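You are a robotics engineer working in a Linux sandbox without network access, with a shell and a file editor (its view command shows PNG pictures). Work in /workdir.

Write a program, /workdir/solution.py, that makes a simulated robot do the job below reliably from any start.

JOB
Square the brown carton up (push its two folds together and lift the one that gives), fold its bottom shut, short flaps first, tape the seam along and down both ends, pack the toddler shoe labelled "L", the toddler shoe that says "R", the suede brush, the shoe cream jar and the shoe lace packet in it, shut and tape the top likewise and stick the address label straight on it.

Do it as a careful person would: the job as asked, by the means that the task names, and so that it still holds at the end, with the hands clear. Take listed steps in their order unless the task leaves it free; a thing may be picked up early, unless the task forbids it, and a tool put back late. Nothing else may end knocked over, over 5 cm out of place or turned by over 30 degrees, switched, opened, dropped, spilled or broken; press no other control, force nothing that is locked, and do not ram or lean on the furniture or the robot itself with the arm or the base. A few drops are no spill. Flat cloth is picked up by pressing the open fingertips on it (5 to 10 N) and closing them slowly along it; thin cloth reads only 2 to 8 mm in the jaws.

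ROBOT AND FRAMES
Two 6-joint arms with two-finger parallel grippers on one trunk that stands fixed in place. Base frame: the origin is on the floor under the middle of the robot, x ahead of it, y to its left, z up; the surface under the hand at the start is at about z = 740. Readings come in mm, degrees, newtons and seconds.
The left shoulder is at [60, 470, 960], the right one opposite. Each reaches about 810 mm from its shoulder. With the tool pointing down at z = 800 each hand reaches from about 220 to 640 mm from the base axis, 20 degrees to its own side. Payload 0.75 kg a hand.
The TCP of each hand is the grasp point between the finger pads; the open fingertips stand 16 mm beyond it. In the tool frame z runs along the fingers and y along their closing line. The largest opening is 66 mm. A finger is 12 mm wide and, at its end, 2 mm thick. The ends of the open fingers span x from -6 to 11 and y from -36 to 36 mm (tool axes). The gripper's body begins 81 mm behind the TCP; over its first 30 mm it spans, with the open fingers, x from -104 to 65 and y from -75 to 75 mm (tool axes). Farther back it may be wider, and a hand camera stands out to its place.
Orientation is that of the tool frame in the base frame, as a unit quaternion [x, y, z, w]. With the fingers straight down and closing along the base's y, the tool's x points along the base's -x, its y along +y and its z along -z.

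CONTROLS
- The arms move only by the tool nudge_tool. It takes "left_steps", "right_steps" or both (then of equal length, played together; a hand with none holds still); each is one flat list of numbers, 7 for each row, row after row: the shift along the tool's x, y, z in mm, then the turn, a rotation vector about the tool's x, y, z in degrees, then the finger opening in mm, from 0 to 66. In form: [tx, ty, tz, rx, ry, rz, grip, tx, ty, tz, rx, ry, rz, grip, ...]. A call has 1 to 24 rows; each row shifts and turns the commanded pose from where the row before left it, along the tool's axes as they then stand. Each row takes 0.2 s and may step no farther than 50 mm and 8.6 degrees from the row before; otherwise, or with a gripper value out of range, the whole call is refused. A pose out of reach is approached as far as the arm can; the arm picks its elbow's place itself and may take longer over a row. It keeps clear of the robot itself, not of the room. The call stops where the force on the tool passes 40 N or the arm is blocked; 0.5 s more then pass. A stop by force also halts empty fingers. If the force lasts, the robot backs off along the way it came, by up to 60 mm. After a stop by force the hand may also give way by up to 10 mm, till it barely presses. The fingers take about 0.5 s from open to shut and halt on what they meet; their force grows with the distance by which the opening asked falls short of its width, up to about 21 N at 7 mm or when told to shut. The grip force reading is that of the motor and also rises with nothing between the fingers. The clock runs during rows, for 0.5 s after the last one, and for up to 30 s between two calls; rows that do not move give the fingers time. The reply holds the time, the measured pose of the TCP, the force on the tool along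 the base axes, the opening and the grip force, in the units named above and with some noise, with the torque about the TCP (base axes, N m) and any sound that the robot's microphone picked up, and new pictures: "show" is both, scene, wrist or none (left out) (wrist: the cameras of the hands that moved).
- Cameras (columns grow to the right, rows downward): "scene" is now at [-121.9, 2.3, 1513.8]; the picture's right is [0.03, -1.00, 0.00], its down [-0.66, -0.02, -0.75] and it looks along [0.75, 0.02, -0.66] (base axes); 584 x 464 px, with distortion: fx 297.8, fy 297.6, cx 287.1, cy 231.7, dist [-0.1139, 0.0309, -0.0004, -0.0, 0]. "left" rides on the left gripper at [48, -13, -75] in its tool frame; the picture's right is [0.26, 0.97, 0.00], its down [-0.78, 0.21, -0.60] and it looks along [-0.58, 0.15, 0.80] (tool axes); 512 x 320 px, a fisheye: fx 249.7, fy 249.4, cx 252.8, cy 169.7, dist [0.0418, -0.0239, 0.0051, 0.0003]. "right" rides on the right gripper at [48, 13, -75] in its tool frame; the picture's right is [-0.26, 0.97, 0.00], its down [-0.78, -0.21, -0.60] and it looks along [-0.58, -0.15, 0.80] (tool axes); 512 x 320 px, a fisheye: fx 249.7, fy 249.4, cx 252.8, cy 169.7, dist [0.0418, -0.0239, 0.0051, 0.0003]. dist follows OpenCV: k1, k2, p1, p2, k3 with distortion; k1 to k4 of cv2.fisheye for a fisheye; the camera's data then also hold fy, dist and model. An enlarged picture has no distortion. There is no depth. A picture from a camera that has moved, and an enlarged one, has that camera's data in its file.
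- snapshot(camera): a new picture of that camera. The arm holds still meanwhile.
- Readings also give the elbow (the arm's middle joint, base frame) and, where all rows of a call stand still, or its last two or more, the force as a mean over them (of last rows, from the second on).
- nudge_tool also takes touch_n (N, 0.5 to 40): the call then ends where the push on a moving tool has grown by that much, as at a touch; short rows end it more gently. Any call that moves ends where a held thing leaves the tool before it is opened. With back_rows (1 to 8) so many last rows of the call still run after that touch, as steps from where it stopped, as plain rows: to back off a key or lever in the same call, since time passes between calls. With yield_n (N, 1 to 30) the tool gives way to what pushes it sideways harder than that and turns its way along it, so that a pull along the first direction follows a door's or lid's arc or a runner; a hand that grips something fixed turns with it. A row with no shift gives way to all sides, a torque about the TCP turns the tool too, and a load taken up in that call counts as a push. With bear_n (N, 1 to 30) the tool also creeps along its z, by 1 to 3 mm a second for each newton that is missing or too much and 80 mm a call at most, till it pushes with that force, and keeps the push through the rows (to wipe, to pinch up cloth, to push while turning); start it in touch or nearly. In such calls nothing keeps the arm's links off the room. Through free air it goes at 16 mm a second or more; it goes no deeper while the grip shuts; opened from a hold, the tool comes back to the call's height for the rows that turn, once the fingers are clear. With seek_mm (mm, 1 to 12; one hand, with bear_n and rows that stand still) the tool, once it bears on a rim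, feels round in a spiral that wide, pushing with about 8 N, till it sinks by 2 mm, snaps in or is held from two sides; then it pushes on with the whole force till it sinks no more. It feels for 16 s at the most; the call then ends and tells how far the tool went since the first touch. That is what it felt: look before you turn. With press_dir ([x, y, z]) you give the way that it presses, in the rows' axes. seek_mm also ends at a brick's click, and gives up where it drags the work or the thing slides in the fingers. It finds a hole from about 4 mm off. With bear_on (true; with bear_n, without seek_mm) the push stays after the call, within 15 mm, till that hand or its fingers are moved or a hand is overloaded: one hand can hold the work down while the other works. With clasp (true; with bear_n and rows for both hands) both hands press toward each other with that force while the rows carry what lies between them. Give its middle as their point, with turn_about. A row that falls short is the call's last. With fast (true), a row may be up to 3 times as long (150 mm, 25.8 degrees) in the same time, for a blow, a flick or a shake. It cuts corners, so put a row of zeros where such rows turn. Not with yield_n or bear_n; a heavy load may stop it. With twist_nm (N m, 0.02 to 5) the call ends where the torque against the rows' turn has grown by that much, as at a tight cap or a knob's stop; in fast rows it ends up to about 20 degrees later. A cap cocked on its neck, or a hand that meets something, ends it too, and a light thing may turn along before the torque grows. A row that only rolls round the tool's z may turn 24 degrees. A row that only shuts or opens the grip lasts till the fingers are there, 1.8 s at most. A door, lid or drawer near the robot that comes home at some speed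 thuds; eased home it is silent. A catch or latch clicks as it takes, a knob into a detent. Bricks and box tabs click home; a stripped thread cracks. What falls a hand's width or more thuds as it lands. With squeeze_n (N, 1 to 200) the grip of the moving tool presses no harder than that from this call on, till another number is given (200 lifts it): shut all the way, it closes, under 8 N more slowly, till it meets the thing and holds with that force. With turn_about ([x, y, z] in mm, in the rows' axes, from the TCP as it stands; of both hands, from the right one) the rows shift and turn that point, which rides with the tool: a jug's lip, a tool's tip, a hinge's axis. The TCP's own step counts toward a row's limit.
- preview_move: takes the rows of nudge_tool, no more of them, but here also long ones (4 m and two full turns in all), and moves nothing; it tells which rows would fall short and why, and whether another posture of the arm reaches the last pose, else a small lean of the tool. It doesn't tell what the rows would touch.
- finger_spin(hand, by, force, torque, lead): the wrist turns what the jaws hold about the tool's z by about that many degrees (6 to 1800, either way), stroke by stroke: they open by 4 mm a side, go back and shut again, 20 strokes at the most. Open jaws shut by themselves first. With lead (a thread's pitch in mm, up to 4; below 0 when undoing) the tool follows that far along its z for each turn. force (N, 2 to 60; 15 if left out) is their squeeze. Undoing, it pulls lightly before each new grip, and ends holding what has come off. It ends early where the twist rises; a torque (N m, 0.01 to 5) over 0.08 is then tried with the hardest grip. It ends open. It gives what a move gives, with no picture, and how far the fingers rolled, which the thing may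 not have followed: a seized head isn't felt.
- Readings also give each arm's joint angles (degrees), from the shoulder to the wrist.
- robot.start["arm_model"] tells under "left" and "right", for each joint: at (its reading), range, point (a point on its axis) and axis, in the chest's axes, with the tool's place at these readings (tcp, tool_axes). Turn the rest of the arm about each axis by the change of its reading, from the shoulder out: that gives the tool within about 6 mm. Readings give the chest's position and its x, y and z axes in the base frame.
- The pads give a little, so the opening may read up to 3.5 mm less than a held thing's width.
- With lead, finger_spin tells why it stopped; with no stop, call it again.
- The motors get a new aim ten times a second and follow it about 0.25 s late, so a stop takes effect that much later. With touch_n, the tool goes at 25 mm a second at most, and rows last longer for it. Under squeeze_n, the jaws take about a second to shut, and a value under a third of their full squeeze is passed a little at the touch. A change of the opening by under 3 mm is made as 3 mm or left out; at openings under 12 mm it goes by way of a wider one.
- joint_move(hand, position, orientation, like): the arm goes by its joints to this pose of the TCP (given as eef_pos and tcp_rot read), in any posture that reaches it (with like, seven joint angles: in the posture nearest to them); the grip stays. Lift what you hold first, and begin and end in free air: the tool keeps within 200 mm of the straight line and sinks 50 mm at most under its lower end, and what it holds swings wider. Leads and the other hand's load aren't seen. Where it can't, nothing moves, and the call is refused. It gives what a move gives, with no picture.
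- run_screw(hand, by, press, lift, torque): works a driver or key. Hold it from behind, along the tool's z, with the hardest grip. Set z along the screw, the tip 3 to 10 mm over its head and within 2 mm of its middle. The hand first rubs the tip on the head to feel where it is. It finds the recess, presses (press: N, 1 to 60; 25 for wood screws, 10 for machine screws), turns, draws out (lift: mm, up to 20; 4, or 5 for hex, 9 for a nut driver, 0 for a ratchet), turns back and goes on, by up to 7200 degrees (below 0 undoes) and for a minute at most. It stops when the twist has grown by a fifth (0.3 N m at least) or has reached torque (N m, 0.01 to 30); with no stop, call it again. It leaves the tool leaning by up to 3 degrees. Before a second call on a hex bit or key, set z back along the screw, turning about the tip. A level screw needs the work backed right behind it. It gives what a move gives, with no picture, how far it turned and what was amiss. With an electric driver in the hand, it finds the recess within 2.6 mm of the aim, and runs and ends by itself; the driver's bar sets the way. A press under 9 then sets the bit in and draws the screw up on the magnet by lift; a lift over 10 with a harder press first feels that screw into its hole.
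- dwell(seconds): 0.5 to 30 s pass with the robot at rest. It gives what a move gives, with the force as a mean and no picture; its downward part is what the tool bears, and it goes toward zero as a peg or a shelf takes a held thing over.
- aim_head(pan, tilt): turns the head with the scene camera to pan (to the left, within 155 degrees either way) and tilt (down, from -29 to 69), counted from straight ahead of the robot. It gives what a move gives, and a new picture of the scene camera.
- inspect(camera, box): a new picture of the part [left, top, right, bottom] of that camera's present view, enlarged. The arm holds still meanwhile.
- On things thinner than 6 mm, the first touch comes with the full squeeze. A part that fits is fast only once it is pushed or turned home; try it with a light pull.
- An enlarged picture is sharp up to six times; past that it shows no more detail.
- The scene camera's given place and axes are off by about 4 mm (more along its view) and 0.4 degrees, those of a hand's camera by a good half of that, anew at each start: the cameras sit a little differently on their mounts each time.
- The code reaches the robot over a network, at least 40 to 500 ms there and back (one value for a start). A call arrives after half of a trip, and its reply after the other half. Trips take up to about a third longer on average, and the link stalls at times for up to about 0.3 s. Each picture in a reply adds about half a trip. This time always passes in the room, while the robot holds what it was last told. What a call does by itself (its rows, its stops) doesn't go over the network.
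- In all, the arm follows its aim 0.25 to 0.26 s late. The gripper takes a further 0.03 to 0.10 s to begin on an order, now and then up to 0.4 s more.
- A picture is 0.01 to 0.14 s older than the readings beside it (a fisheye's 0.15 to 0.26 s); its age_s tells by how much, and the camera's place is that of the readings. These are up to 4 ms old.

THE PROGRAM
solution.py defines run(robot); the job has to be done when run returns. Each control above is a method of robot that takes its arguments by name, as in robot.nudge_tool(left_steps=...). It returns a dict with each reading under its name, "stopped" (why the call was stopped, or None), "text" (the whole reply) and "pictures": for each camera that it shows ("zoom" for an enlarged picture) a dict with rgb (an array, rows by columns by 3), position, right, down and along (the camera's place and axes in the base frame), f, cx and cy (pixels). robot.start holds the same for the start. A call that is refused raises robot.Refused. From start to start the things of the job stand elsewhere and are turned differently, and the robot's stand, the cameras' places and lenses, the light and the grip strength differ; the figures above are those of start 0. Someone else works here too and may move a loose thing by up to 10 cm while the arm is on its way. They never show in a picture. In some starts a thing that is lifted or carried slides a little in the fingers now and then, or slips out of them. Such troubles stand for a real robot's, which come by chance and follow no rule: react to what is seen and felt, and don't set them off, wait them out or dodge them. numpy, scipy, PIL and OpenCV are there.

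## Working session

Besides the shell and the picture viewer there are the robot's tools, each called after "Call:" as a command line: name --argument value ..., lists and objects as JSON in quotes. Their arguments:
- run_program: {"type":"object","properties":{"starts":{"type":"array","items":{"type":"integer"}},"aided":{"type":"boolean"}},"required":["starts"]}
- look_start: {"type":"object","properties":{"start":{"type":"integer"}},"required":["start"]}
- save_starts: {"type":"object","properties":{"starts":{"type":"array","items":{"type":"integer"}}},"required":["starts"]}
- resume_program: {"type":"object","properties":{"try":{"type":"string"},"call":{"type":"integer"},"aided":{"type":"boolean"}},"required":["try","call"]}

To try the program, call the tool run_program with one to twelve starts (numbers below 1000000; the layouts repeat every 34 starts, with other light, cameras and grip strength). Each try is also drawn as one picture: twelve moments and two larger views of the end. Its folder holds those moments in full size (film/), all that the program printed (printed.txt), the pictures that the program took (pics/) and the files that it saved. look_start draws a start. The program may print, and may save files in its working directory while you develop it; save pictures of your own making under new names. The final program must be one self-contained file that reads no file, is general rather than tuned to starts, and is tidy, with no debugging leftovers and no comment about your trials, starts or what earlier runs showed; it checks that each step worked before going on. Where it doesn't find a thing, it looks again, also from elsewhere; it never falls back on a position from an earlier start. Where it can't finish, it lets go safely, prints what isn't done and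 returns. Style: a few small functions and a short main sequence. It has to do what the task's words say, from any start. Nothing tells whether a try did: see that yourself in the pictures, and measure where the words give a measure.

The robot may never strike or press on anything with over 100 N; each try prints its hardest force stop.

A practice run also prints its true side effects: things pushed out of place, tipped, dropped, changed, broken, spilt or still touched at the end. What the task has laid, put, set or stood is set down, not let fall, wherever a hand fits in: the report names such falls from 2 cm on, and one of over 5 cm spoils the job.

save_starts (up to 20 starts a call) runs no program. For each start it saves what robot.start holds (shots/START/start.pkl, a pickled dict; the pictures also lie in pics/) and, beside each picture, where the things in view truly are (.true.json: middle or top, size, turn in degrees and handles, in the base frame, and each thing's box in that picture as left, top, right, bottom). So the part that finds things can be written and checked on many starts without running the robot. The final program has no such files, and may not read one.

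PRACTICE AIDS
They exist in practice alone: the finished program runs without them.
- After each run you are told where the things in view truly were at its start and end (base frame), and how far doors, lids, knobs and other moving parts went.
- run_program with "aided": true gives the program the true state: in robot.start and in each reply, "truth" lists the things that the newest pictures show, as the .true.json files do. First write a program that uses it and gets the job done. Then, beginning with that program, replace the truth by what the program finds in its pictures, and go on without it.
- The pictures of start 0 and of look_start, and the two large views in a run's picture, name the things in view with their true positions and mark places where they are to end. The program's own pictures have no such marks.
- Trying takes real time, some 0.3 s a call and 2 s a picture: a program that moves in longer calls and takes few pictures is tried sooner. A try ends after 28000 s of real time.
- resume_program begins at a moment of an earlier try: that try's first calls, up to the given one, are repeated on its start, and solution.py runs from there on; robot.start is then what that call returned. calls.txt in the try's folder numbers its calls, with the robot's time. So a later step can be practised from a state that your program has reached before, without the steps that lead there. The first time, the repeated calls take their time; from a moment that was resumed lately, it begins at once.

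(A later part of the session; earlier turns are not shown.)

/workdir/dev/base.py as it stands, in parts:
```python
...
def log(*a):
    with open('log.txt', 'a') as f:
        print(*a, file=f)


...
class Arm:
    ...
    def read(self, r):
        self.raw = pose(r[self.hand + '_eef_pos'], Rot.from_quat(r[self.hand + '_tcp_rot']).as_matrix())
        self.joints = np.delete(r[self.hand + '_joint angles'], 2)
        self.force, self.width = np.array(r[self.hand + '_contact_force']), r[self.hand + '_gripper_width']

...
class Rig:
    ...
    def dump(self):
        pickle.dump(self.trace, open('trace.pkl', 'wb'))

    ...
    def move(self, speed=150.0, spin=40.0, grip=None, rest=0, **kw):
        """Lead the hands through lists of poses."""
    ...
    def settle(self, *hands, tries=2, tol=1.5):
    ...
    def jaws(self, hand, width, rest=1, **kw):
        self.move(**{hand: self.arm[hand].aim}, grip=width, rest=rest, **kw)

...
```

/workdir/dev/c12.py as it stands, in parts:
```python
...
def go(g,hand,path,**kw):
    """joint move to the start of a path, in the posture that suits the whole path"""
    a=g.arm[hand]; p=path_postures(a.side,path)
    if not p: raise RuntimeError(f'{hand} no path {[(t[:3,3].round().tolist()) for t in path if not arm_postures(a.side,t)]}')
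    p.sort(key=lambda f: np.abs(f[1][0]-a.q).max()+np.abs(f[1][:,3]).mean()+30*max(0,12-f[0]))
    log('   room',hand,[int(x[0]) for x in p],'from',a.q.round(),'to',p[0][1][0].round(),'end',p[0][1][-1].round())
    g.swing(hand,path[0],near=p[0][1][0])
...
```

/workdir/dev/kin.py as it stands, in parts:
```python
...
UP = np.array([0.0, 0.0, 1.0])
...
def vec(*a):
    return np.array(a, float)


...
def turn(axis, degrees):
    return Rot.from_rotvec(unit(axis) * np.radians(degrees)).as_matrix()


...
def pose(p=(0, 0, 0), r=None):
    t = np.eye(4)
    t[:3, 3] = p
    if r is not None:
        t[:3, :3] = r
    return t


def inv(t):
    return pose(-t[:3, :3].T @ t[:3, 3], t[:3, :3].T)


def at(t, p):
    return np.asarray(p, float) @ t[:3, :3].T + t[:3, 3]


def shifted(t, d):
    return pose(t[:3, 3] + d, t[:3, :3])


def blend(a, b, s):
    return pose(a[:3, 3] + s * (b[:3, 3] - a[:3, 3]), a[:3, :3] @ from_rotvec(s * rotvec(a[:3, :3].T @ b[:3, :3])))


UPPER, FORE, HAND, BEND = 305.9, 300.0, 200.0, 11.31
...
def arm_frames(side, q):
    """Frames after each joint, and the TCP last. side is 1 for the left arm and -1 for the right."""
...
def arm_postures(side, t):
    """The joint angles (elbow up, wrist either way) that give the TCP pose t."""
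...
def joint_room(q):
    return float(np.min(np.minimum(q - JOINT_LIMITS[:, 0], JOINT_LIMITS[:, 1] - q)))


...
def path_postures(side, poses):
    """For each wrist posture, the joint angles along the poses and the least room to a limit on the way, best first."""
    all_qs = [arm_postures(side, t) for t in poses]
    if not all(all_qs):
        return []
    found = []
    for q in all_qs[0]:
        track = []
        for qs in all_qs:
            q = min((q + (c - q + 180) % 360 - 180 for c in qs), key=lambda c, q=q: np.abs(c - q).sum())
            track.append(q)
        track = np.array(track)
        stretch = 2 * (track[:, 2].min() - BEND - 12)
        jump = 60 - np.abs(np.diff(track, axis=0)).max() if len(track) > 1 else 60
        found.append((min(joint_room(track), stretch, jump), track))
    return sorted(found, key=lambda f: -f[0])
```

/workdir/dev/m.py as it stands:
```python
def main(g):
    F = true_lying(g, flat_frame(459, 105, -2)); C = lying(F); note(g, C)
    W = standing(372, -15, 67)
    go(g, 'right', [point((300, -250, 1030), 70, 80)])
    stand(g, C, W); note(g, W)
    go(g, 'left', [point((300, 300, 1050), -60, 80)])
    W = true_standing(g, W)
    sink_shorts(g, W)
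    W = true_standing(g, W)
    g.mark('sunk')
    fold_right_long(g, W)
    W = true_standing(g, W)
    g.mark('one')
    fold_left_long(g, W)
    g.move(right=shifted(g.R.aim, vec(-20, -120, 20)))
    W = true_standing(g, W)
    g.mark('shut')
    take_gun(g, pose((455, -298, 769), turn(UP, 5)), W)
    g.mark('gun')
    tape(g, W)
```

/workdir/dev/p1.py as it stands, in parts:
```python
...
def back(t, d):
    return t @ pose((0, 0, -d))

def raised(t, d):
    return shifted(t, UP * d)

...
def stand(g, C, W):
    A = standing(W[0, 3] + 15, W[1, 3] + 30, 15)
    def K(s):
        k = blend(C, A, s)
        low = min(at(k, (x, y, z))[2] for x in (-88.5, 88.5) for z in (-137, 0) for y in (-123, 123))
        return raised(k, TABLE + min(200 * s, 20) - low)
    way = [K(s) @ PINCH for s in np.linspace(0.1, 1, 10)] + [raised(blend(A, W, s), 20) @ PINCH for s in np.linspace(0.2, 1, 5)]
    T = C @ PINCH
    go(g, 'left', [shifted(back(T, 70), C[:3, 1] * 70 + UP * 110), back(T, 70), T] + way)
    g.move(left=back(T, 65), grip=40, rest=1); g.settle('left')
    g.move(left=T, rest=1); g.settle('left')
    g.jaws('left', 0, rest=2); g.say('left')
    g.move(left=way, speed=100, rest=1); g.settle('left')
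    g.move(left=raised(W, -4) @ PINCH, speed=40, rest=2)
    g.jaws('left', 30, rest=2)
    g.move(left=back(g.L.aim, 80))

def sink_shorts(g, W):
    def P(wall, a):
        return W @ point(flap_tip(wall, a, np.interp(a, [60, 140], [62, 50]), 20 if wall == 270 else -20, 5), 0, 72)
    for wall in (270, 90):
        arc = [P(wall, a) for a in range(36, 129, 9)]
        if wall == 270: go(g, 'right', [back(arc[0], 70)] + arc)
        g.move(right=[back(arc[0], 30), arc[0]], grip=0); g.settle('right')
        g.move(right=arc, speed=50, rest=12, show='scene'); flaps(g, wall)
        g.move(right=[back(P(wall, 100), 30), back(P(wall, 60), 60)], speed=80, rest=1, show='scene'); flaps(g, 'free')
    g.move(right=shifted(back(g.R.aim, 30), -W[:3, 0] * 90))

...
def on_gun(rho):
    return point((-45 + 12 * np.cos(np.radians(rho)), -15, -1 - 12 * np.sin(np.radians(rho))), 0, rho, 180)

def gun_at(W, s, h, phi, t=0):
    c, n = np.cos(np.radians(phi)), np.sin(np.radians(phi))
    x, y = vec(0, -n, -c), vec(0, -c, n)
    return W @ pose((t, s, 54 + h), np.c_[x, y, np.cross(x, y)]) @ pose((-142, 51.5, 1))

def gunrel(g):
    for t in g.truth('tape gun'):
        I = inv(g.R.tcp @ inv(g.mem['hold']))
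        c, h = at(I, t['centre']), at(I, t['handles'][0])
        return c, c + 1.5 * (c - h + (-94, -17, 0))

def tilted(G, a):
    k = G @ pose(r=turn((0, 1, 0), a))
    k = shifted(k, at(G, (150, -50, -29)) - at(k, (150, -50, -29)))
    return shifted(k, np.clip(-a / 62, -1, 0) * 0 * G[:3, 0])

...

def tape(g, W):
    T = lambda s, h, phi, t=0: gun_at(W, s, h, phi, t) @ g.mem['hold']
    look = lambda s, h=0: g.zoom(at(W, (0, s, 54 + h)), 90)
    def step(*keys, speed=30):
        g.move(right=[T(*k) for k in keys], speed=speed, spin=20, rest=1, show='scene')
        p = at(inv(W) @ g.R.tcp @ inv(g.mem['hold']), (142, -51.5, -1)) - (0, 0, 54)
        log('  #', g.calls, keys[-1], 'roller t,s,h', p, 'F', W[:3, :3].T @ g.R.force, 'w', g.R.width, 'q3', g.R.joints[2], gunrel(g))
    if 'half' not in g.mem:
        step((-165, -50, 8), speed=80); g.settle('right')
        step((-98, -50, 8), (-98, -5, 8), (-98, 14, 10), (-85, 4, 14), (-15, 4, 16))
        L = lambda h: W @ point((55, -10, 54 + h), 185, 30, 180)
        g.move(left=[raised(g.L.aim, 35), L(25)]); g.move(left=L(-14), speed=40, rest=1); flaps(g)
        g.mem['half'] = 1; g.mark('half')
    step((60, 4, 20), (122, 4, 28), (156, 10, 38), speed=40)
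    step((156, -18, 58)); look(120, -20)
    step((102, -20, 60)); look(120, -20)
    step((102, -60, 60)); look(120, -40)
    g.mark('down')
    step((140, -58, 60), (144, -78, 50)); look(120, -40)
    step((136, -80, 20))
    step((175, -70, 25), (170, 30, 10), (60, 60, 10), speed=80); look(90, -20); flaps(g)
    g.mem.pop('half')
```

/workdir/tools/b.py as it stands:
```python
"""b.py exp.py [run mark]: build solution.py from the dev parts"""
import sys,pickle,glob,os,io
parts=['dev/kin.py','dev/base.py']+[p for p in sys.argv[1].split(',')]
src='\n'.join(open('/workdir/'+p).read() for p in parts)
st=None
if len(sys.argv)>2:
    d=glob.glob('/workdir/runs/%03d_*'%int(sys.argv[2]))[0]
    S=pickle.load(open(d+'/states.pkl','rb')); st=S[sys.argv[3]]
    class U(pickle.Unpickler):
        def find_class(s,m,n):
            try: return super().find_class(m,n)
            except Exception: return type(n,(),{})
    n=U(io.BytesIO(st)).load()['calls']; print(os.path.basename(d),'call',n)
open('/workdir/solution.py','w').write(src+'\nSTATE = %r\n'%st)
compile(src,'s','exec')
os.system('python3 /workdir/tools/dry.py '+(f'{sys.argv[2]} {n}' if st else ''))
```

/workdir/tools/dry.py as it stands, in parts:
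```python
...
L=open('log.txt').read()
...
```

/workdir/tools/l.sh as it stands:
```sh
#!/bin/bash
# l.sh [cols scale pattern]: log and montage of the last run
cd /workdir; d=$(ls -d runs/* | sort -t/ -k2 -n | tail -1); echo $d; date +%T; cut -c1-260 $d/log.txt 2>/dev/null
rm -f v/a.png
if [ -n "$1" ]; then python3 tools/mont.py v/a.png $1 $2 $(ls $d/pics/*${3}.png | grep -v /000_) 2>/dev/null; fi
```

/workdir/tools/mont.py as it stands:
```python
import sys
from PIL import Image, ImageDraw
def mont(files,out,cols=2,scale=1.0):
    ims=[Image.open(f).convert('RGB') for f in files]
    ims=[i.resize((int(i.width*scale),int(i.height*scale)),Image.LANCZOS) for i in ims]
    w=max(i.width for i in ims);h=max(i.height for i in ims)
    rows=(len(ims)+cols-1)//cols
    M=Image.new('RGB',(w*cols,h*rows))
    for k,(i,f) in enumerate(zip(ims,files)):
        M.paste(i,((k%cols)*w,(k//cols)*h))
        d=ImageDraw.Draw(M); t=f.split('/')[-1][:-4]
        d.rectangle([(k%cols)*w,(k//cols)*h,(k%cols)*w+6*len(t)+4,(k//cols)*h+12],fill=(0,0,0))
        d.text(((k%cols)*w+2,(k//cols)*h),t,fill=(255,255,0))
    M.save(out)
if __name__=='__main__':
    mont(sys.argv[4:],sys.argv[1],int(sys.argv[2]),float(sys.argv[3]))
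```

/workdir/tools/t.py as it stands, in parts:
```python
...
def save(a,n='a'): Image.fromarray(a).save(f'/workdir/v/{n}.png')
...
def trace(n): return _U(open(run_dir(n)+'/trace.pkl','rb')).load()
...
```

```bash
cd /workdir && python3 - <<'EOF'
s=open('/workdir/dev/kin.py').read()
s=s.replace("""        stretch = 2 * (track[:, 2].min() - BEND - 12)
        jump = 60 - np.abs(np.diff(track, axis=0)).max() if len(track) > 1 else 60
        found.append((min(joint_room(track), stretch, jump), track))""","""        bent = min(track[:, 2].min() - 35, np.abs(track[:, 4]).min() - 5)
        jump = 70 - np.abs(np.diff(track, axis=0)).max() if len(track) > 1 else 70
        found.append((min(joint_room(track), bent, jump), track))""")
s+='''

def densely(poses, n=4):
    return [blend(a, b, s) for a, b in zip(poses, poses[1:]) for s in np.arange(n) / n] + [poses[-1]]


def room(side, poses):
    found = path_postures(side, poses)
    return found[0][0] if found else -99
'''
open('/workdir/dev/kin.py','w').write(s)
s=open('/workdir/dev/p1.py').read()
a=s.index('def tilted(G, a)'); b=s.index('def tape(')
s=s[:a]+'''def gun_way(G, W, H, yaw):
    nose = vec(148, -52, -29)
    def tilted(a):
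        k = pose(r=turn(UP, yaw * min(a / 25, 1))) @ G @ pose(r=turn((0, 1, 0), a))
        return shifted(k, at(G, nose) - at(k, nose)) @ H
    up = [tilted(a) for a in np.linspace(0, 56, 15)]
    end = gun_at(W, -185, 10, 12) @ H
    mid = blend(up[-1], end, 0.5)
    return up, [raised(up[-1], 25), raised(mid, 35), end]

def take_gun(g, G, W, rho=55):
    H = g.mem['hold'] = on_gun(rho)
    for yaw in (0, -10, -20, -30, -40):
        up, way = gun_way(G, W, H, yaw)
        r = room(-1, up + densely(way)); log('   yaw', yaw, r)
        if r > 12: break
    T = up[0]
    go(g, 'right', [raised(back(T, 40), 60), T] + up + densely(way))
    g.move(right=raised(back(T, 40), 10), grip=45); g.settle('right')
    g.move(right=T, speed=60, rest=1); g.settle('right')
    g.jaws('right', 0, rest=2)
    g.move(right=up, speed=80, spin=25, rest=1, show='scene'); log('   gun', g.R.width, gunrel(g))
    g.R.burden = vec(*at(inv(H), (25, 0, -4)), 4)
    g.move(right=way, speed=100, spin=30, rest=1, show='scene'); log('   gun', g.R.width, gunrel(g))
    nose = gunrel(g)[1] if gunrel(g) else vec(0, 0, 0)
    g.mem['hold'] = on_gun(rho + nose[2] / 3.3)

'''+s[b:]
s=s.replace("""    go(g, 'left', [point""","""    XX""")
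s=s.replace("    g.move(left=back(g.L.aim, 80))\n","    g.move(left=[back(g.L.aim, 80), shifted(back(g.L.aim, 80), vec(0, 150, 30))])\n")
open('/workdir/dev/p1.py','w').write(s)
EOF
V=1 python3 tools/b.py $(cat P),dev/m.py 33 left | grep -v '^ *$' | grep -v '^   *[0-9]' | cut -c1-200
```

```text
SWEEP left [ 274.  183. 1022.] {'up+y': (10, 'finger', np.float64(0.7)), 'up+x': (11, 'finger', np.float64(0.7))}
HANDS [367. -33. 902.] [447. -70. 990.] [(9, 'finger', 'rail')]
HANDS [367. -33. 902.] [447. -70. 990.] [(9, 'finger', 'rail')]
DRY FAIL RuntimeError('right no path [[560.0, -259.0, 944.0]]') [(610, 'take_gun(g, pose((455, -298, 769), turn(UP, 5)), W)'), (560, "go(g, 'right', [raised(back(T, 40), 60), T] + up + densely(way))")
   room right [48, 0] from [  36.   14.   85.   15.   56. -119.] to [ 39. -12. 107.   5.  77. -32.] end [ 39. -12. 107.   5.  77. -32.]
   room left [8, -38] from [ -11.  -13.  147. -104.  -71.   51.] to [  74.  -10.  153. -126.   66.   61.] end [ 53.  23.  72. -14.  64.  34.]
#55  l [349  96 915] off [ 0.1 -0.  -0.2] [0. 0. 0.] F [ 1 -1 -5] w 0.0 q [  71   28  131 -137   72   76] 
   room left [44, 0] from [ 42.  -7.  97. -11.  64.  22.] to [ 32. -19. 109.   5.  81. -29.] end [ 32. -19. 109.   5.  81. -29.]
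   room right [4, 1] from [ 38. -12. 107.   8.  78. -33.] to [ 44.  35.  39.   7.  89. -22.] end [ 47.  38.  63.   7.  63. -23.]
== mark sunk call 74 t 143.60000000000002
   room right [37, 26] from [60.  3. 88.  4. 72. -8.] to [  10.    8.  109.   85.   79. -117.] end [ 34.  32.  85.  62.  49. -95.]
   room left [6, -18] from [ 34. -20. 110.   2.  78. -26.] to [ 68.   8.  81. -11.  59. -46.] end [ 54.  46.  50.  13.  77. -61.]
== mark one call 87 t 172.40000000000006
   room left [23, 40] from [ 41. -13. 105.   5.  52. -77.] to [  17.   11.  106.  -97.  -82. -116.] end [  43.   29.  101.  -89.  -53. -125.]
#93  l [329  -4 921] off [-0.1 -1.2 -1. ] [ 0.  -0.2 -0.2] F [ 1 -1 -5] w 0.0 q [  45   29  102  -90  -56 -124] 
== mark shut call 96 t 191.50000000000009
   yaw 0 -4.990643590151535
   yaw -10 -4.166484329616367
   yaw -20 -6.5117070049465156
   yaw -30 -12.308580779948642
   yaw -40 -99
== mark end call 96 t 191.50000000000009
033_start12 call 48
```

```bash
cd /workdir && python3 - <<'EOF'
s=open('/workdir/dev/p1.py').read()
s=s.replace("""        k = pose(r=turn(UP, yaw * min(a / 25, 1))) @ G @ pose(r=turn((0, 1, 0), a))
        return shifted(k, at(G, nose) - at(k, nose)) @ H""","""        k = pose(r=turn(UP, yaw * min(a / 16, 1))) @ G
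        slide = k[:3, 0] * 230 * (np.cos(np.radians(a)) - 1)
        k = k @ pose(r=turn((0, 1, 0), a))
        return shifted(k, at(G, nose) + slide - at(k, nose)) @ H""")
s=s.replace("log('   yaw', yaw, r)","log('   yaw', yaw, r, path_postures(-1, up + densely(way))[0][1][::3].round().astype(int).tolist() if r > -99 else '')")
open('/workdir/dev/p1.py','w').write(s)
EOF
V=1 python3 tools/b.py $(cat P),dev/m.py 33 left | grep -v '^ *$' | grep -v '^   *[0-9]' | cut -c1-330 | grep -A30 'mark shut'
```

```text
== mark shut call 96 t 191.50000000000009
   yaw 0 7.658362238910428 [[31, 22, 137, -127, 18, -30], [28, 15, 129, -30, 18, -130], [25, 13, 117, -6, 39, -156], [23, 15, 105, 0, 60, -162], [21, 20, 93, 4, 79, -165], [20, 23, 83, 5, 94, -165], [18, 25, 66, 31, 96, -127], [23, 21, 67, 42, 69, -88]]
   yaw -10 9.790268260283938 [[31, 22, 137, -127, 18, -30], [33, 17, 124, -34, 24, -115], [30, 17, 112, -9, 43, -139], [27, 19, 100, 1, 62, -149], [24, 23, 89, 6, 80, -153], [22, 25, 79, 10, 94, -154], [20, 26, 65, 32, 93, -119], [24, 21, 66, 41, 68, -85]]
   yaw -20 11.908310605746124 [[31, 22, 137, -127, 18, -30], [37, 21, 118, -35, 30, -105], [34, 21, 104, -11, 48, -124], [29, 23, 94, 1, 64, -136], [26, 26, 83, 9, 80, -141], [24, 29, 74, 13, 94, -142], [21, 27, 63, 32, 90, -111], [25, 21, 65, 40, 66, -81]]
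   yaw -30 13.473481568757052 [[31, 22, 137, -127, 18, -30], [39, 25, 110, -33, 37, -98], [36, 27, 95, -12, 54, -112], [31, 27, 86, 1, 67, -124], [27, 31, 76, 10, 81, -130], [25, 33, 67, 16, 94, -131], [23, 28, 61, 32, 87, -104], [26, 22, 64, 38, 65, -77]]
   room right [6, -43] from [ 15.  -1. 106.  50.  70. -93.] to [ 34.   1. 140. -64.  18. -93.] end [ 31.  20.  65.  31.  47. -53.]
   gun 0.0 (array([ 92.8, -81.7, -57.3]), array([ 13. , -14.9,  33.2]))
   gun 0.0 (array([327.2, -99.4, 244.3]), array([218.4, -17.4, 155.7]))
== mark gun call 104 t 208.8000000000001
  # 105 (-165, -50, 8) roller t,s,h [   1.8 -166.3  -44.2] F [ 9.1 -4.9 -0.3] w 0.0 q3 93.9937830551392 (array([256.8, -47.4, 231.2]), array([134. ,  37.9, 142.7]))
  # 108 (-15, 4, 16) roller t,s,h [  1.8 -15.1  25.1] F [ 9.1 -4.9 -0.3] w 0.0 q3 113.03250346159467 (array([361.8,  60. , 237. ]), array([257.6, 140.9, 148.8]))
== mark half call 110 t 225.8000000000001
== mark end call 110 t 225.8000000000001
033_start12 call 48
```

```bash
cd /workdir && python3 - <<'EOF'
s=open('/workdir/dev/p1.py').read()
s=s.replace("nose = gunrel(g)[1] if gunrel(g) else vec(0, 0, 0)","nose = gunrel(g)[1] if abs(gunrel(g)[1][2]) < 60 else vec(0, 0, 0)")
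s=s.replace("if r > 12: break","if r > 11: break")
s=s.replace("if wall == 270: go(g, 'right', [back(arc[0], 70)] + arc)","if wall == 270: go(g, 'right', [shifted(back(arc[0], 45), -W[:3, 0] * 40)] + arc)")
s=s.replace("5), 0, 72)","5), 0, 68)")
s=s.replace("shifted(back(T, 70), C[:3, 1] * 70 + UP * 110)","shifted(back(T, 70), C[:3, 1] * 100 + UP * 110)")
open('/workdir/dev/p1.py','w').write(s)
EOF
python3 tools/b.py $(cat P),dev/m.py 33 left | cut -c1-900
```

```text
SWEEP left [ 275.  213. 1021.] {'up+y': (30, 'finger', np.float64(0.7)), 'up+x': (27, 'finger', np.float64(0.8))}
SWEEP right [ 435.  -94. 1048.] {'up-x': (23, 'finger', np.float64(0.9))}
HANDS [367. -33. 902.] [447. -70. 990.] [(9, 'finger', 'rail')]
HANDS [367. -33. 902.] [447. -70. 990.] [(9, 'finger', 'rail')]
JUMP right [ 32.1   0.1 139.8 -61.8  18.5 -94.5] [ 32.1   6.5 140.9 -81.   16.4 -74.3]
JUMP right [ 32.1   6.5 140.9 -81.   16.4 -74.3] [  32.1   11.6  141.5 -101.5   16.9  -53. ]
JUMP right [  30.    22.1  136.7 -124.7   19.2  -30.9] [  31.7   19.9  133.6 -103.6   17.   -48.9]
JUMP right [  31.7   19.9  133.6 -103.6   17.   -48.9] [ 33.   19.3 130.6 -81.3  17.5 -68.1]
dry ok
room right [48, 0] from [  36.   14.   85.   15.   56. -119.] to [ 39. -12. 107.   5.  77. -32.] end [ 39. -12. 107.   5.  77. -32.] room left [8, -38] from [ -11.  -13.  147. -104.  -71.   51.] to [  71.  -15.  158. -130.   64.   62.] end [ 53.  23.  72. -14.  64.  34.] room left [44, 0] from [ 42.  -7.  97. -11.  64.  22.] to [ 32. -19. 109.   5.  81. -29.] end [ 32. -19. 109.   5.  81. -29.] room right [19, 3] from [ 38. -12. 107.   8.  78. -33.] to [ 42.  22.  68.  10.  71. -27.] end [ 46.  35.  68.   9.  56. -25.] room right [37, 26] from [59. -0. 94.  5. 66. -9.] to [  10.    8.  109.   85.   79. -117.] end [ 34.  32.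  85.  62.  49. -95.] room left [6, -18] from [ 34. -20. 110.   2.  78. -26.] to [ 68.   8.  81. -11.  59. -46.] end [ 54.  46.  50.  13.  77. -61.] room left [23, 40] from [ 41. -13. 105.   5.  52. -77.] to [  17.   11.  106.  -97.  -82. -116.] end [  43.   29.  101. 
033_start12 call 48
```

Call:
resume_program --try "033_start12" --call 48 --aided true

```text
start 12: the program ran to its end; ended at 284 s after 88 calls; force stops 0; side effects: pc carton left is still touched; pc carton left top is still touched; pc gun is still touched; picture: runs/046_start12/film.png
truly, at the start (base frame, mm): brown carton middle [441.0, 100.0, 742.0], turned -90.0 degrees; toddler shoe middle [371.0, 385.0, 762.0], turned 0.0 degrees; brown carton inside top [396.0, 100.0, 828.0], turned -90.0 degrees; toddler shoe middle [669.0, 396.0, 762.0], turned -71.0 degrees; suede brush middle [504.0, 267.0, 754.0], turned -34.0 degrees; shoe cream jar middle [558.0, 453.0, 759.0], turned -73.0 degrees; shoe lace packet middle [606.0, 263.0, 751.0], turned -88.0 degrees; address label middle [511.0, -450.0, 815.0], turned -90.0 degrees; brown carton back bottom flap middle [347.0, -70.0, 752.0], turned to 0.0 degrees (shut 90.0, open 0.0); brown carton back wall middle [441.0, -70.0, 752.0], turned to 178.0 degrees (shut 90.0, open 0.0); brown carton front bottom flap middle [347.0, 100.0, 742.0], turned to 0.0 degrees (shut 90.0, open 0.0); brown carton back top flap middle [535.0, -70.0, 752.0], turned to 0.0 degrees (shut 90.0, open 0.0); brown carton left bottom flap middle [351.0, 135.0, 749.0], turned to 0.0 degrees (shut 90.0, open 0.0); brown carton left wall middle [441.0, 135.0, 749.0], turned to 2.0 degrees (shut 90.0, open 0.0); red tape gun middle [455.0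, -298.0, 769.0], turned 5.0 degrees; brown carton front top flap middle [535.0, 100.0, 742.0], turned to 0.0 degrees (shut 90.0, open 0.0)
truly, at the end (base frame, mm): brown carton middle [191.0, -240.0, 979.0], turned 3.0 degrees; toddler shoe middle [371.0, 385.0, 762.0], turned 0.0 degrees; toddler shoe middle [669.0, 396.0, 762.0], turned -71.0 degrees; suede brush middle [504.0, 268.0, 754.0], turned -34.0 degrees; shoe cream jar middle [558.0, 453.0, 759.0], turned -73.0 degrees; shoe lace packet middle [610.0, 263.0, 751.0], turned -82.0 degrees; address label middle [511.0, -450.0, 815.0], turned -90.0 degrees; brown carton back top flap middle [310.0, -117.0, 880.0], turned to 0.5 degrees (shut 90.0, open 0.0); red tape gun middle [185.0, -81.0, 1114.0], turned -44.0 degrees; brown carton back bottom flap middle [178.0, -42.0, 990.0], turned to -1.3 degrees (shut 90.0, open 0.0); brown carton back wall middle [244.0, -80.0, 935.0], turned to 92.3 degrees (shut 90.0, open 0.0); brown carton right bottom flap middle [233.0, -136.0, 1046.0], turned to 84.4 degrees (shut 90.0, open 0.0); brown carton front bottom flap middle [141.0, -180.0, 1019.0], turned to 43.0 degrees (shut 90.0, open 0.0); brown carton right top flap middle [360.0, -191.0, 997.0], turned to -0.0 degrees (shut 90.0, open 0.0); brown carton right wall middle [297.0, -156.0, 1049.0], turned to 87.7 degrees (shut 90.0, open 0.0); brown carton left bottom flap middle [132.0, -145.0, 925.0], turned to 88.7 degrees (shut 90.0, open 0.0)
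truly, parts that move: brown carton back bottom flap turns from 90 (shut) to 0 (open) degrees: 0 at the start, -3.7 to 2.4 on the way, -1.3 at the end; brown carton back wall turns from 90 (shut) to 0 (open) degrees: 178 at the start, 88.4 to 178 on the way, 92.3 at the end; brown carton front bottom flap turns from 90 (shut) to 0 (open) degrees: 0 at the start, -2.2 to 90.3 on the way, 43 at the end; brown carton back top flap turns from 90 (shut) to 0 (open) degrees: 0 at the start, -2.7 to 4 on the way, 0.5 at the end; brown carton left bottom flap turns from 90 (shut) to 0 (open) degrees: 0 at the start, 0 to 121.9 on the way, 88.7 at the end; brown carton left wall turns from 90 (shut) to 0 (open) degrees: 2 at the start, 2 to 91.6 on the way, 87.7 at the end; brown carton front top flap turns from 90 (shut) to 0 (open) degrees: 0 at the start, 0 to 7.2 on the way, 0.9 at the end; brown carton left top flap turns from 90 (shut) to 0 (open) degrees: 0 at the start, 0 to 0 on the way, 0 at the end
```

```bash
cd /workdir && tools/l.sh 3 0.7 zoom | grep -v -e room -e yaw | sed 's/array//g'
```

```text
runs/046_start12
23:45:38
#57  l [350  96 914] off [ 0.6 -0.1 -1.4] [ 0.4 -0.2  0.1] F [1 2 1] w 2.6 q [  71   29  130 -137   72   76]
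     66  125.9 Fb=-2 Kb=-2 Kw=95 Lb=49 Lw=85 Rb=50 Rw=85 [340, -90, 876] y-24 t90 inside[375, -11, 921] y-24 tNone
     71 270 136.9 Fb=-1 Kb=-1 Kt=1 Kw=93 Lb=49 Rb=119 [341, -85, 876] y-25 t90 inside[378, -7, 921] y-25 tNone
     72 free 139.8 Fb=-1 Ft=1 Kb=-1 Kw=92 Lb=49 Lw=88 Rb=100 [339, -90, 876] y-26 t90 inside[377, -12, 921] y-26 tNone
     76 90 149.9 Fb=-1 Kb=-1 Kt=1 Kw=92 Lb=118 Lw=88 Rb=67 [336, -87, 876] y-28 t90
     77 free 152.7 Fb=-1 Kb=-1 Kw=92 Lb=91 Lw=88 Rb=66 Rw=88 [332, -91, 876] y-26 t90 inside[371, -13, 921] y-26 tNone
     79  155.7 Fb=-1 Ft=1 Kb=-1 Kw=92 Lb=91 Lw=88 Rb=66 Rw=88 [332, -91, 876] y-26 t90 inside[371, -13, 921] y-26 tNone
== mark sunk call 79 t 155.7
     85 wedge 168.1 Fb=-1 Ft=1 Kb=-1 Kw=92 Lb=122 Lw=88 Rb=96 [343, -98, 876] y-26 t90 inside[381, -20, 921] y-26 tNone
     89 45 176.9 Fb=50 Ft=5 Kb=-1 Kt=-1 Kw=92 Lb=122 Lw=88 [340, -103, 876] y-27 t90 inside[379, -26, 921] y-27 tNone
     92 90 187.2 Fb=90 Ft=3 Kb=-1 Kt=4 Kw=92 Lb=90 Rb=96 [342, -100, 876] y-27 t90 inside[381, -23, 921] y-27 tNone
     94  190.7 Fb=49 Ft=2 Kb=-1 Kw=92 Lb=89 Lw=88 Rb=85 [338, -104, 876] y-27 t90 inside[378, -26, 921] y-27 tNone
== mark one call 94 t 190.7
#101  l [337  -7 918] off [ 1.3  2.9 -4.5] [0.4 0.1 0.2] F [-2  6  2] w 0.0 q [  44   32   97  -95  -59 -121]
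     101  210.4 Fb=76 Kb=2 Kt=-2 Kw=92 Lb=90 Lw=88 Rb=98 [307, -202, 876] y-20 t90 inside[336, -120, 921] y-20 tNone
     104  215.4 Fb=52 Kb=2 Kt=-1 Kw=92 Lb=89 Lw=88 Rb=90 [307, -204, 876] y-19 t90 inside[335, -122, 921] y-19 tNone
== mark shut call 104 t 215.4
   gun 21.8 (([-1.5,  2.6,  4.3]), ([-3.3,  3.4, 13.6]))
   gun 21.8 (([-2.3,  1.8,  3.1]), ([-3.6,  2.2, 10.5]))
== mark gun call 114 t 237.6
  # 115 (-165, -50, 8) roller t,s,h [  -3.1 -168.   -57.9] F [-0.7 -2.5  0.2] w 21.8 q3 94.7 (([-1. ,  2. ,  0.5]), ([-0.6,  2.8, -0.1]))
  # 119 (-15, 4, 16) roller t,s,h [ -5.  -49.5   7.5] F [  6.3 -14.3   2.7] w 32.5 q3 113.2 (([-7.4, 20.2,  4.4]), ([-33.8,  77. ,  21.8]))
     121  256.2 Fb=49 Kb=0 Kw=92 Lb=89 Rb=85 [297, -265, 909] y8 t97 inside[276, -175, 942] y8 tNone
== mark half call 121 t 256.2
  # 123 (156, 10, 38) roller t,s,h [  8.8 129.5  38.9] F [-5.2 -6.8 10.8] w 38.0 q3 114.1 (([-12.5,  33.9,  26.2]), ([-88.4, 111.3, 101.5]))
#124 STOP stopped in row 8 (right hand): the arm was blocked; the commanded pose is now the measured r [  89  -37 1108] off [35.7 -8.5 64.1] [-0.9  1.   4.1] F [-1 -1  0] w 38.2 q [108  -7 116 -78  59  39]
  # 124 (156, -18, 58) roller t,s,h [ 10.7 121.4  44.4] F [-0.8  0.6  0.5] w 38.2 q3 115.8 (([-13.2,  34.3,  26.4]), ([-90. , 112.4, 102.1]))
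#126 STOP stopped in row 11 (right hand): the arm was blocked; the commanded pose is now the measure r [  94  -38 1085] off [-5.8  6.8 48.1] [-3.1 -7.6  4.7] F [-1 -1 -1] w 37.7 q [108  -4 121 -89  62  42]
  # 126 (102, -20, 60) roller t,s,h [16.3 94.  49.8] F [-1.5  1.  -0.6] w 37.7 q3 120.8 (([-13.3,  34.6,  28.5]), ([-93.3, 110. , 107.6]))
#128 STOP stopped in row 9 (right hand): the arm was blocked; the commanded pose is now the measured r [  95  -36 1075] off [-4.6  8.2 77.6] [ -4.7 -13.4   5.9] F [ 0 -2  0] w 37.2 q [108  -2 123 -94  63  43]
  # 128 (102, -60, 60) roller t,s,h [22.6 83.7 57. ] F [-2.2 -0.3  0.3] w 37.2 q3 123.0 (([-11.2,  34.5,  29.3]), ([-88. , 108.6, 108.3]))
== mark down call 130 t 275.1
#131 STOP stopped in row 9 (right hand): the arm was blocked; the commanded pose is now the measured r [  76  -29 1065] off [-6.6  9.7 62.8] [ -8.5 -25.7   6.3] F [-2  5  1] w 35.9 q [111   2 122 -95  67  43]
  # 131 (144, -78, 50) roller t,s,h [24.1 99.9 56.1] F [4.2 3.1 1. ] w 35.9 q3 121.6 (([-8.2, 34.2, 30.8]), ([-81.7, 105.7, 112.4]))
#133 STOP stopped in row 9 (right hand): the arm was blocked; the commanded pose is now the measured r [ 116  -46 1077] off [-60.3  25.4  36.1] [-13.2 -44.3   7.5] F [ 4 -5  0] w 37.4 q [103  -8 126 -92  54  45]
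  # 133 (136, -80, 20) roller t,s,h [22.9 75.  36.4] F [-3.6 -5.9  0.3] w 37.4 q3 125.6 (([-5. , 37.7, 28. ]), ([-75.5, 112.4, 101.2]))
#134 STOP stopped in row 7 (right hand): the arm was blocked; the commanded pose is now the measured r [ 124  -46 1090] off [-156.5   60.7  -93.9] [-13.9 -49.2   7.8] F [ 4 -1  2] w 36.4 q [101 -10 124 -88  50  43]
  # 134 (60, 60, 10) roller t,s,h [25.5 78.4 35.3] F [ 0.4 -4.3  1.9] w 36.4 q3 124.3 (([-0. , 38.4, 25.4]), ([-64.1, 112.6,  93.8]))
     135  282.6 Fb=43 Kb=-1 Kw=92 Lb=89 Rb=84 Rw=88 [191, -240, 979] y3 t106
== mark end call 136 t 284.3
```

View /workdir/v/a.png

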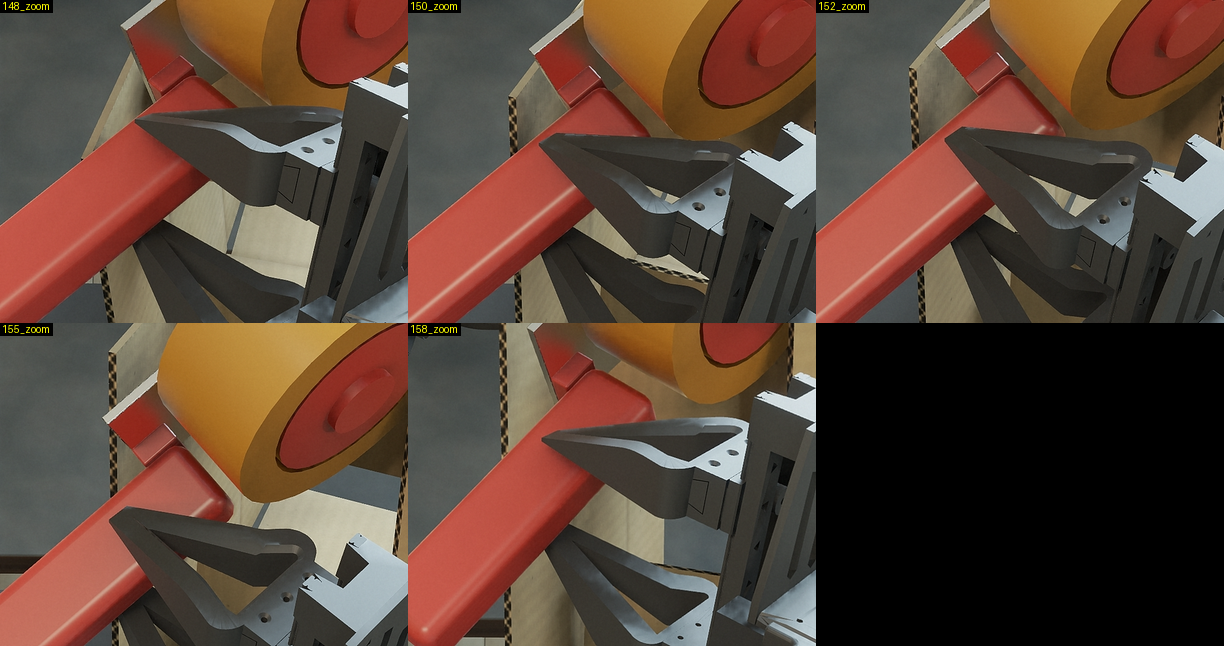

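```bash
cd /workdir && python3 - <<'EOF'
import sys; sys.path.insert(0,'/workdir/tools')
from t import *
for n,a,b,W in ((46,94,102,pose((378,-26,877),turn(UP,63))),(39,119,131,pose((378,-8,877),turn(UP,57)))):
  for t in trace(n):
    r=t['r']
    if a<=t['n']<=b and 'time_s' in r:
        o=[]
        for h in ('left','right'):
            A=t['arm'][h]; o+=[h[0],(at(inv(W)@A['tcp'],(0,0,16))).round(),(at(inv(W)@A['aim'],(0,0,16))).round(),(W[:3,:3].T@A['force']).round()]
        print(t['n'],t['name'][:5],*o,[(x['centre'] if x['name']=='brown carton' else x['now']) for x in r.get('truth',[]) if x['name'] in('brown carton','brown carton back bottom flap')])
EOF
grep -n '' runs/046_start12/calls.txt | sed -n '95,104p' | cut -c1-100; ls runs/046_start12/pics | grep png | tr '\n' ' '
```

```text
94 aim_h l [192. 106. 188.] [192. 105. 197.] [-1. -5.  0.] r [  7. -60. 126.] [  6. -62. 138.] [ 8. -4. -2.] [[338.0, -104.0, 876.0], -1.3]
95 joint l [154.  61. 195.] [155.  57. 193.] [-2.  7. -0.] r [  7. -60. 127.] [  6. -62. 138.] [ 5. -2. -2.] [[338.0, -104.0, 876.0], -1.3]
96 nudge l [ 68.  42. 150.] [ 68.  42. 156.] [1. 8. 0.] r [-51. -45. 109.] [-52. -45. 113.] [ 8. -5.  1.] [[314.0, -125.0, 876.0], -1.3]
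97 nudge l [ 66.  39. 152.] [ 68.  42. 156.] [ 1. -1. -0.] r [-54. -45. 109.] [-52. -45. 113.] [ 2. -1. -1.] [[311.0, -127.0, 876.0], -1.3]
98 nudge l [ 66.  39. 151.] [ 68.  42. 156.] [-0. -8.  0.] r [-53. -44. 110.] [-52. -45. 113.] [ 3. -0. -3.] [[311.0, -127.0, 876.0], -1.3]
99 nudge l [ 66.  40. 151.] [ 68.  42. 156.] [-1. -6. -1.] r [-25. -47.  49.] [-27. -45.  45.] [-1. -2. 10.] [[310.0, -128.0, 876.0], -1.3]
100 nudge l [-7. 42. 76.] [-20.  42.  39.] [4. 8. 2.] r [-26. -45.  44.] [-27. -45.  45.] [-1. -0.  6.] [[306.0, -192.0, 876.0], 2.4]
101 nudge l [-16.  42.  34.] [-20.  42.  39.] [4. 4. 2.] r [-26. -45.  43.] [-27. -45.  45.] [-0. -0.  6.] [[307.0, -202.0, 876.0], 1.5]
102 nudge l [-19.  44.  34.] [-20.  42.  39.] [2. 2. 2.] r [-66. -63. 121.] [-65. -63. 128.] [ 1. -1. -5.] [[307.0, -204.0, 876.0], 1.5]
119 aim_h l [-12.  91. 189.] [-11.  94. 197.] [-3. -6.  1.] r [  1. -70. 126.] [  0. -71. 138.] [ 9. -3. -1.] [[329.0, -81.0, 876.0], -1.1]
120 nudge l [171. 176. 219.] [173. 177. 227.] [-1. -7.  3.] r [  0. -70. 126.] [  0. -71. 138.] [ 7. -2. -2.] [[329.0, -81.0, 876.0], -1.1]
121 joint l [154.  59. 195.] [155.  54. 193.] [-2.  8. -0.] r [  0. -71. 127.] [  0. -71. 138.] [ 7. -2. -2.] [[329.0, -81.0, 876.0], -1.1]
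122 nudge l [ 67.  41. 148.] [ 67.  40. 156.] [ 1. -1.  4.] r [-52. -45. 103.] [-53. -45. 113.] [ 8. -3. -2.] [[329.0, -81.0, 876.0], -1.1]
123 nudge l [ 67.  40. 149.] [ 67.  40. 156.] [0. 2. 1.] r [-54. -44. 111.] [-53. -45. 113.] [ 8. -3. -0.] [[329.0, -81.0, 876.0], -1.1]
124 nudge l [ 67.  38. 151.] [ 67.  40. 156.] [-0.  5. -2.] r [-55. -43. 111.] [-53. -45. 113.] [ 5. -1. -3.] [[329.0, -81.0, 876.0], -1.1]
125 nudge l [ 67.  38. 152.] [ 67.  40. 156.] [-1.  1. -2.] r [-25. -47.  58.] [-29. -45.  45.] [ 2. -1. 15.] [[334.0, -76.0, 876.0], -1.1]
126 nudge l [ 67.  38. 143.] [ 67.  40. 127.] [ 1.  2. 13.] r [-25. -46.  58.] [-29. -45.  45.] [ 1. -0. 15.] [[333.0, -77.0, 876.0], -1.0]
127 nudge l [ 23.  38. 134.] [ 24.  41. 116.] [-0. -3. 12.] r [-25. -46.  58.] [-29. -45.  45.] [ 1. -1. 15.] [[331.0, -80.0, 876.0], 26.4]
128 nudge l [-8. 40. 90.] [-8. 41. 84.] [-1. -4.  7.] r [-25. -46.  58.] [-29. -45.  45.] [ 2. -0. 14.] [[336.0, -73.0, 876.0], 65.6]
129 nudge l [-22.  41.  52.] [-20.  42.  39.] [ 3.  6. 14.] r [-25. -46.  58.] [-29. -45.  45.] [ 0. -1. 15.] [[333.0, -78.0, 876.0], 89.9]
130 nudge l [-23.  42.  52.] [-20.  42.  39.] [ 1.  8. 14.] r [-68. -64. 120.] [-67. -62. 128.] [ 1.  0. -4.] [[332.0, -78.0, 876.0], 89.9]
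95:95 194.5 s joint_move
96:96 196.1 s nudge_tool
97:97 197.2 s nudge_tool
98:98 198.5 s nudge_tool
99:99 202.3 s nudge_tool
100:100 207.9 s nudge_tool
101:101 210.4 s nudge_tool
102:102 212.3 s nudge_tool
103:103 214.1 s nudge_tool
104:104 215.4 s aim_head
086_scene.png 091_scene.png 092_scene.png 096_scene.png 097_scene.png 099_scene.png 106_scene.png 110_scene.png 113_scene.png 115_scene.png 122_scene.png 123_scene.png 126_scene.png 136_scene.png 137_scene.png 138_scene.png 141_scene.png 142_scene.png 145_scene.png 146_scene.png 147_scene.png 148_zoom.png 149_scene.png 150_zoom.png 151_scene.png 152_zoom.png 154_scene.png 155_zoom.png 156_scene.png 157_scene.png 158_zoom.png 
```

```bash
cd /workdir && cat > /tmp/f1.py <<'EOF'
import sys; sys.path.insert(0,'/workdir/tools')
from stiff import *
D=[]
for n in range(12,47):
    try: T=trace(n)
    except Exception as e: continue
    prev={}
    for t in T:
      for h,side in (('left',1),('right',-1)):
        a=t['arm'][h]; q=np.array(a['joints']); p=prev.get(h); prev[h]=q
        if t['name'] not in('nudge_tool','joint_move') or t['r']['stopped'] or p is None: continue
        qs=arm_postures(side,a['sent'])
        if not qs or abs(q[4])<15: continue
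        qc=min([q+(c-q+180)%360-180 for c in qs],key=lambda c:abs(c-q).sum())
        if np.abs(qc-q).max()>8 or t['r'][h+'_gripper_width']>15 and t['r'][h+'_gripper_width']<28: continue
        f=arm_frames(side,q); r=[np.hypot(*(f[i][:2,3]-f[0][:2,3])) for i in (2,4,6)]
        r[0]*=np.sign(q[1]+BEND)
        D.append((q-qc,q-p,a['drag'],q,r,t['name']=='joint_move',n,t['n'],side))
pickle.dump(D,open('/tmp/D.pkl','wb'))
dq,mv,dr,Q,r,jm=[np.array([d[i] for d in D]) for i in range(6)]
load=r@[.0085,.006,.0045]
im=np.full((600,1500,3),255,np.uint8)
for k,j in enumerate((1,2,4)):
    x=load if j==1 else ((r[:,1]-r[:,0])*.006+(r[:,2]-r[:,0])*.0045 if j==2 else (r[:,2]-r[:,1])*.02+4)
    for v in range(-3,6): cv2.line(im,(k*500,400-v*70),(k*500+490,400-v*70),(220,220,220) if v else (0,0,0)); cv2.putText(im,str(v),(k*500,400-v*70),0,.4,(0,0,0))
    for v in range(0,12,2): cv2.putText(im,str(v),(k*500+v*42,595),0,.4,(0,0,0))
    for i in range(len(D)):
        if abs(mv[i,j])>1.5 and abs(dr[i,j])>.99 and mv[i,j]*dr[i,j]>0:
            cv2.circle(im,(int(k*500+x[i]*42),int(400-dq[i,j]*70)),3 if jm[i] else 2,(255,0,0) if dr[i,j]>0 else (0,0,255),1 if jm[i] else -1)
save(im)
EOF
python3 /tmp/f1.py
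```

```text
(no output)
```

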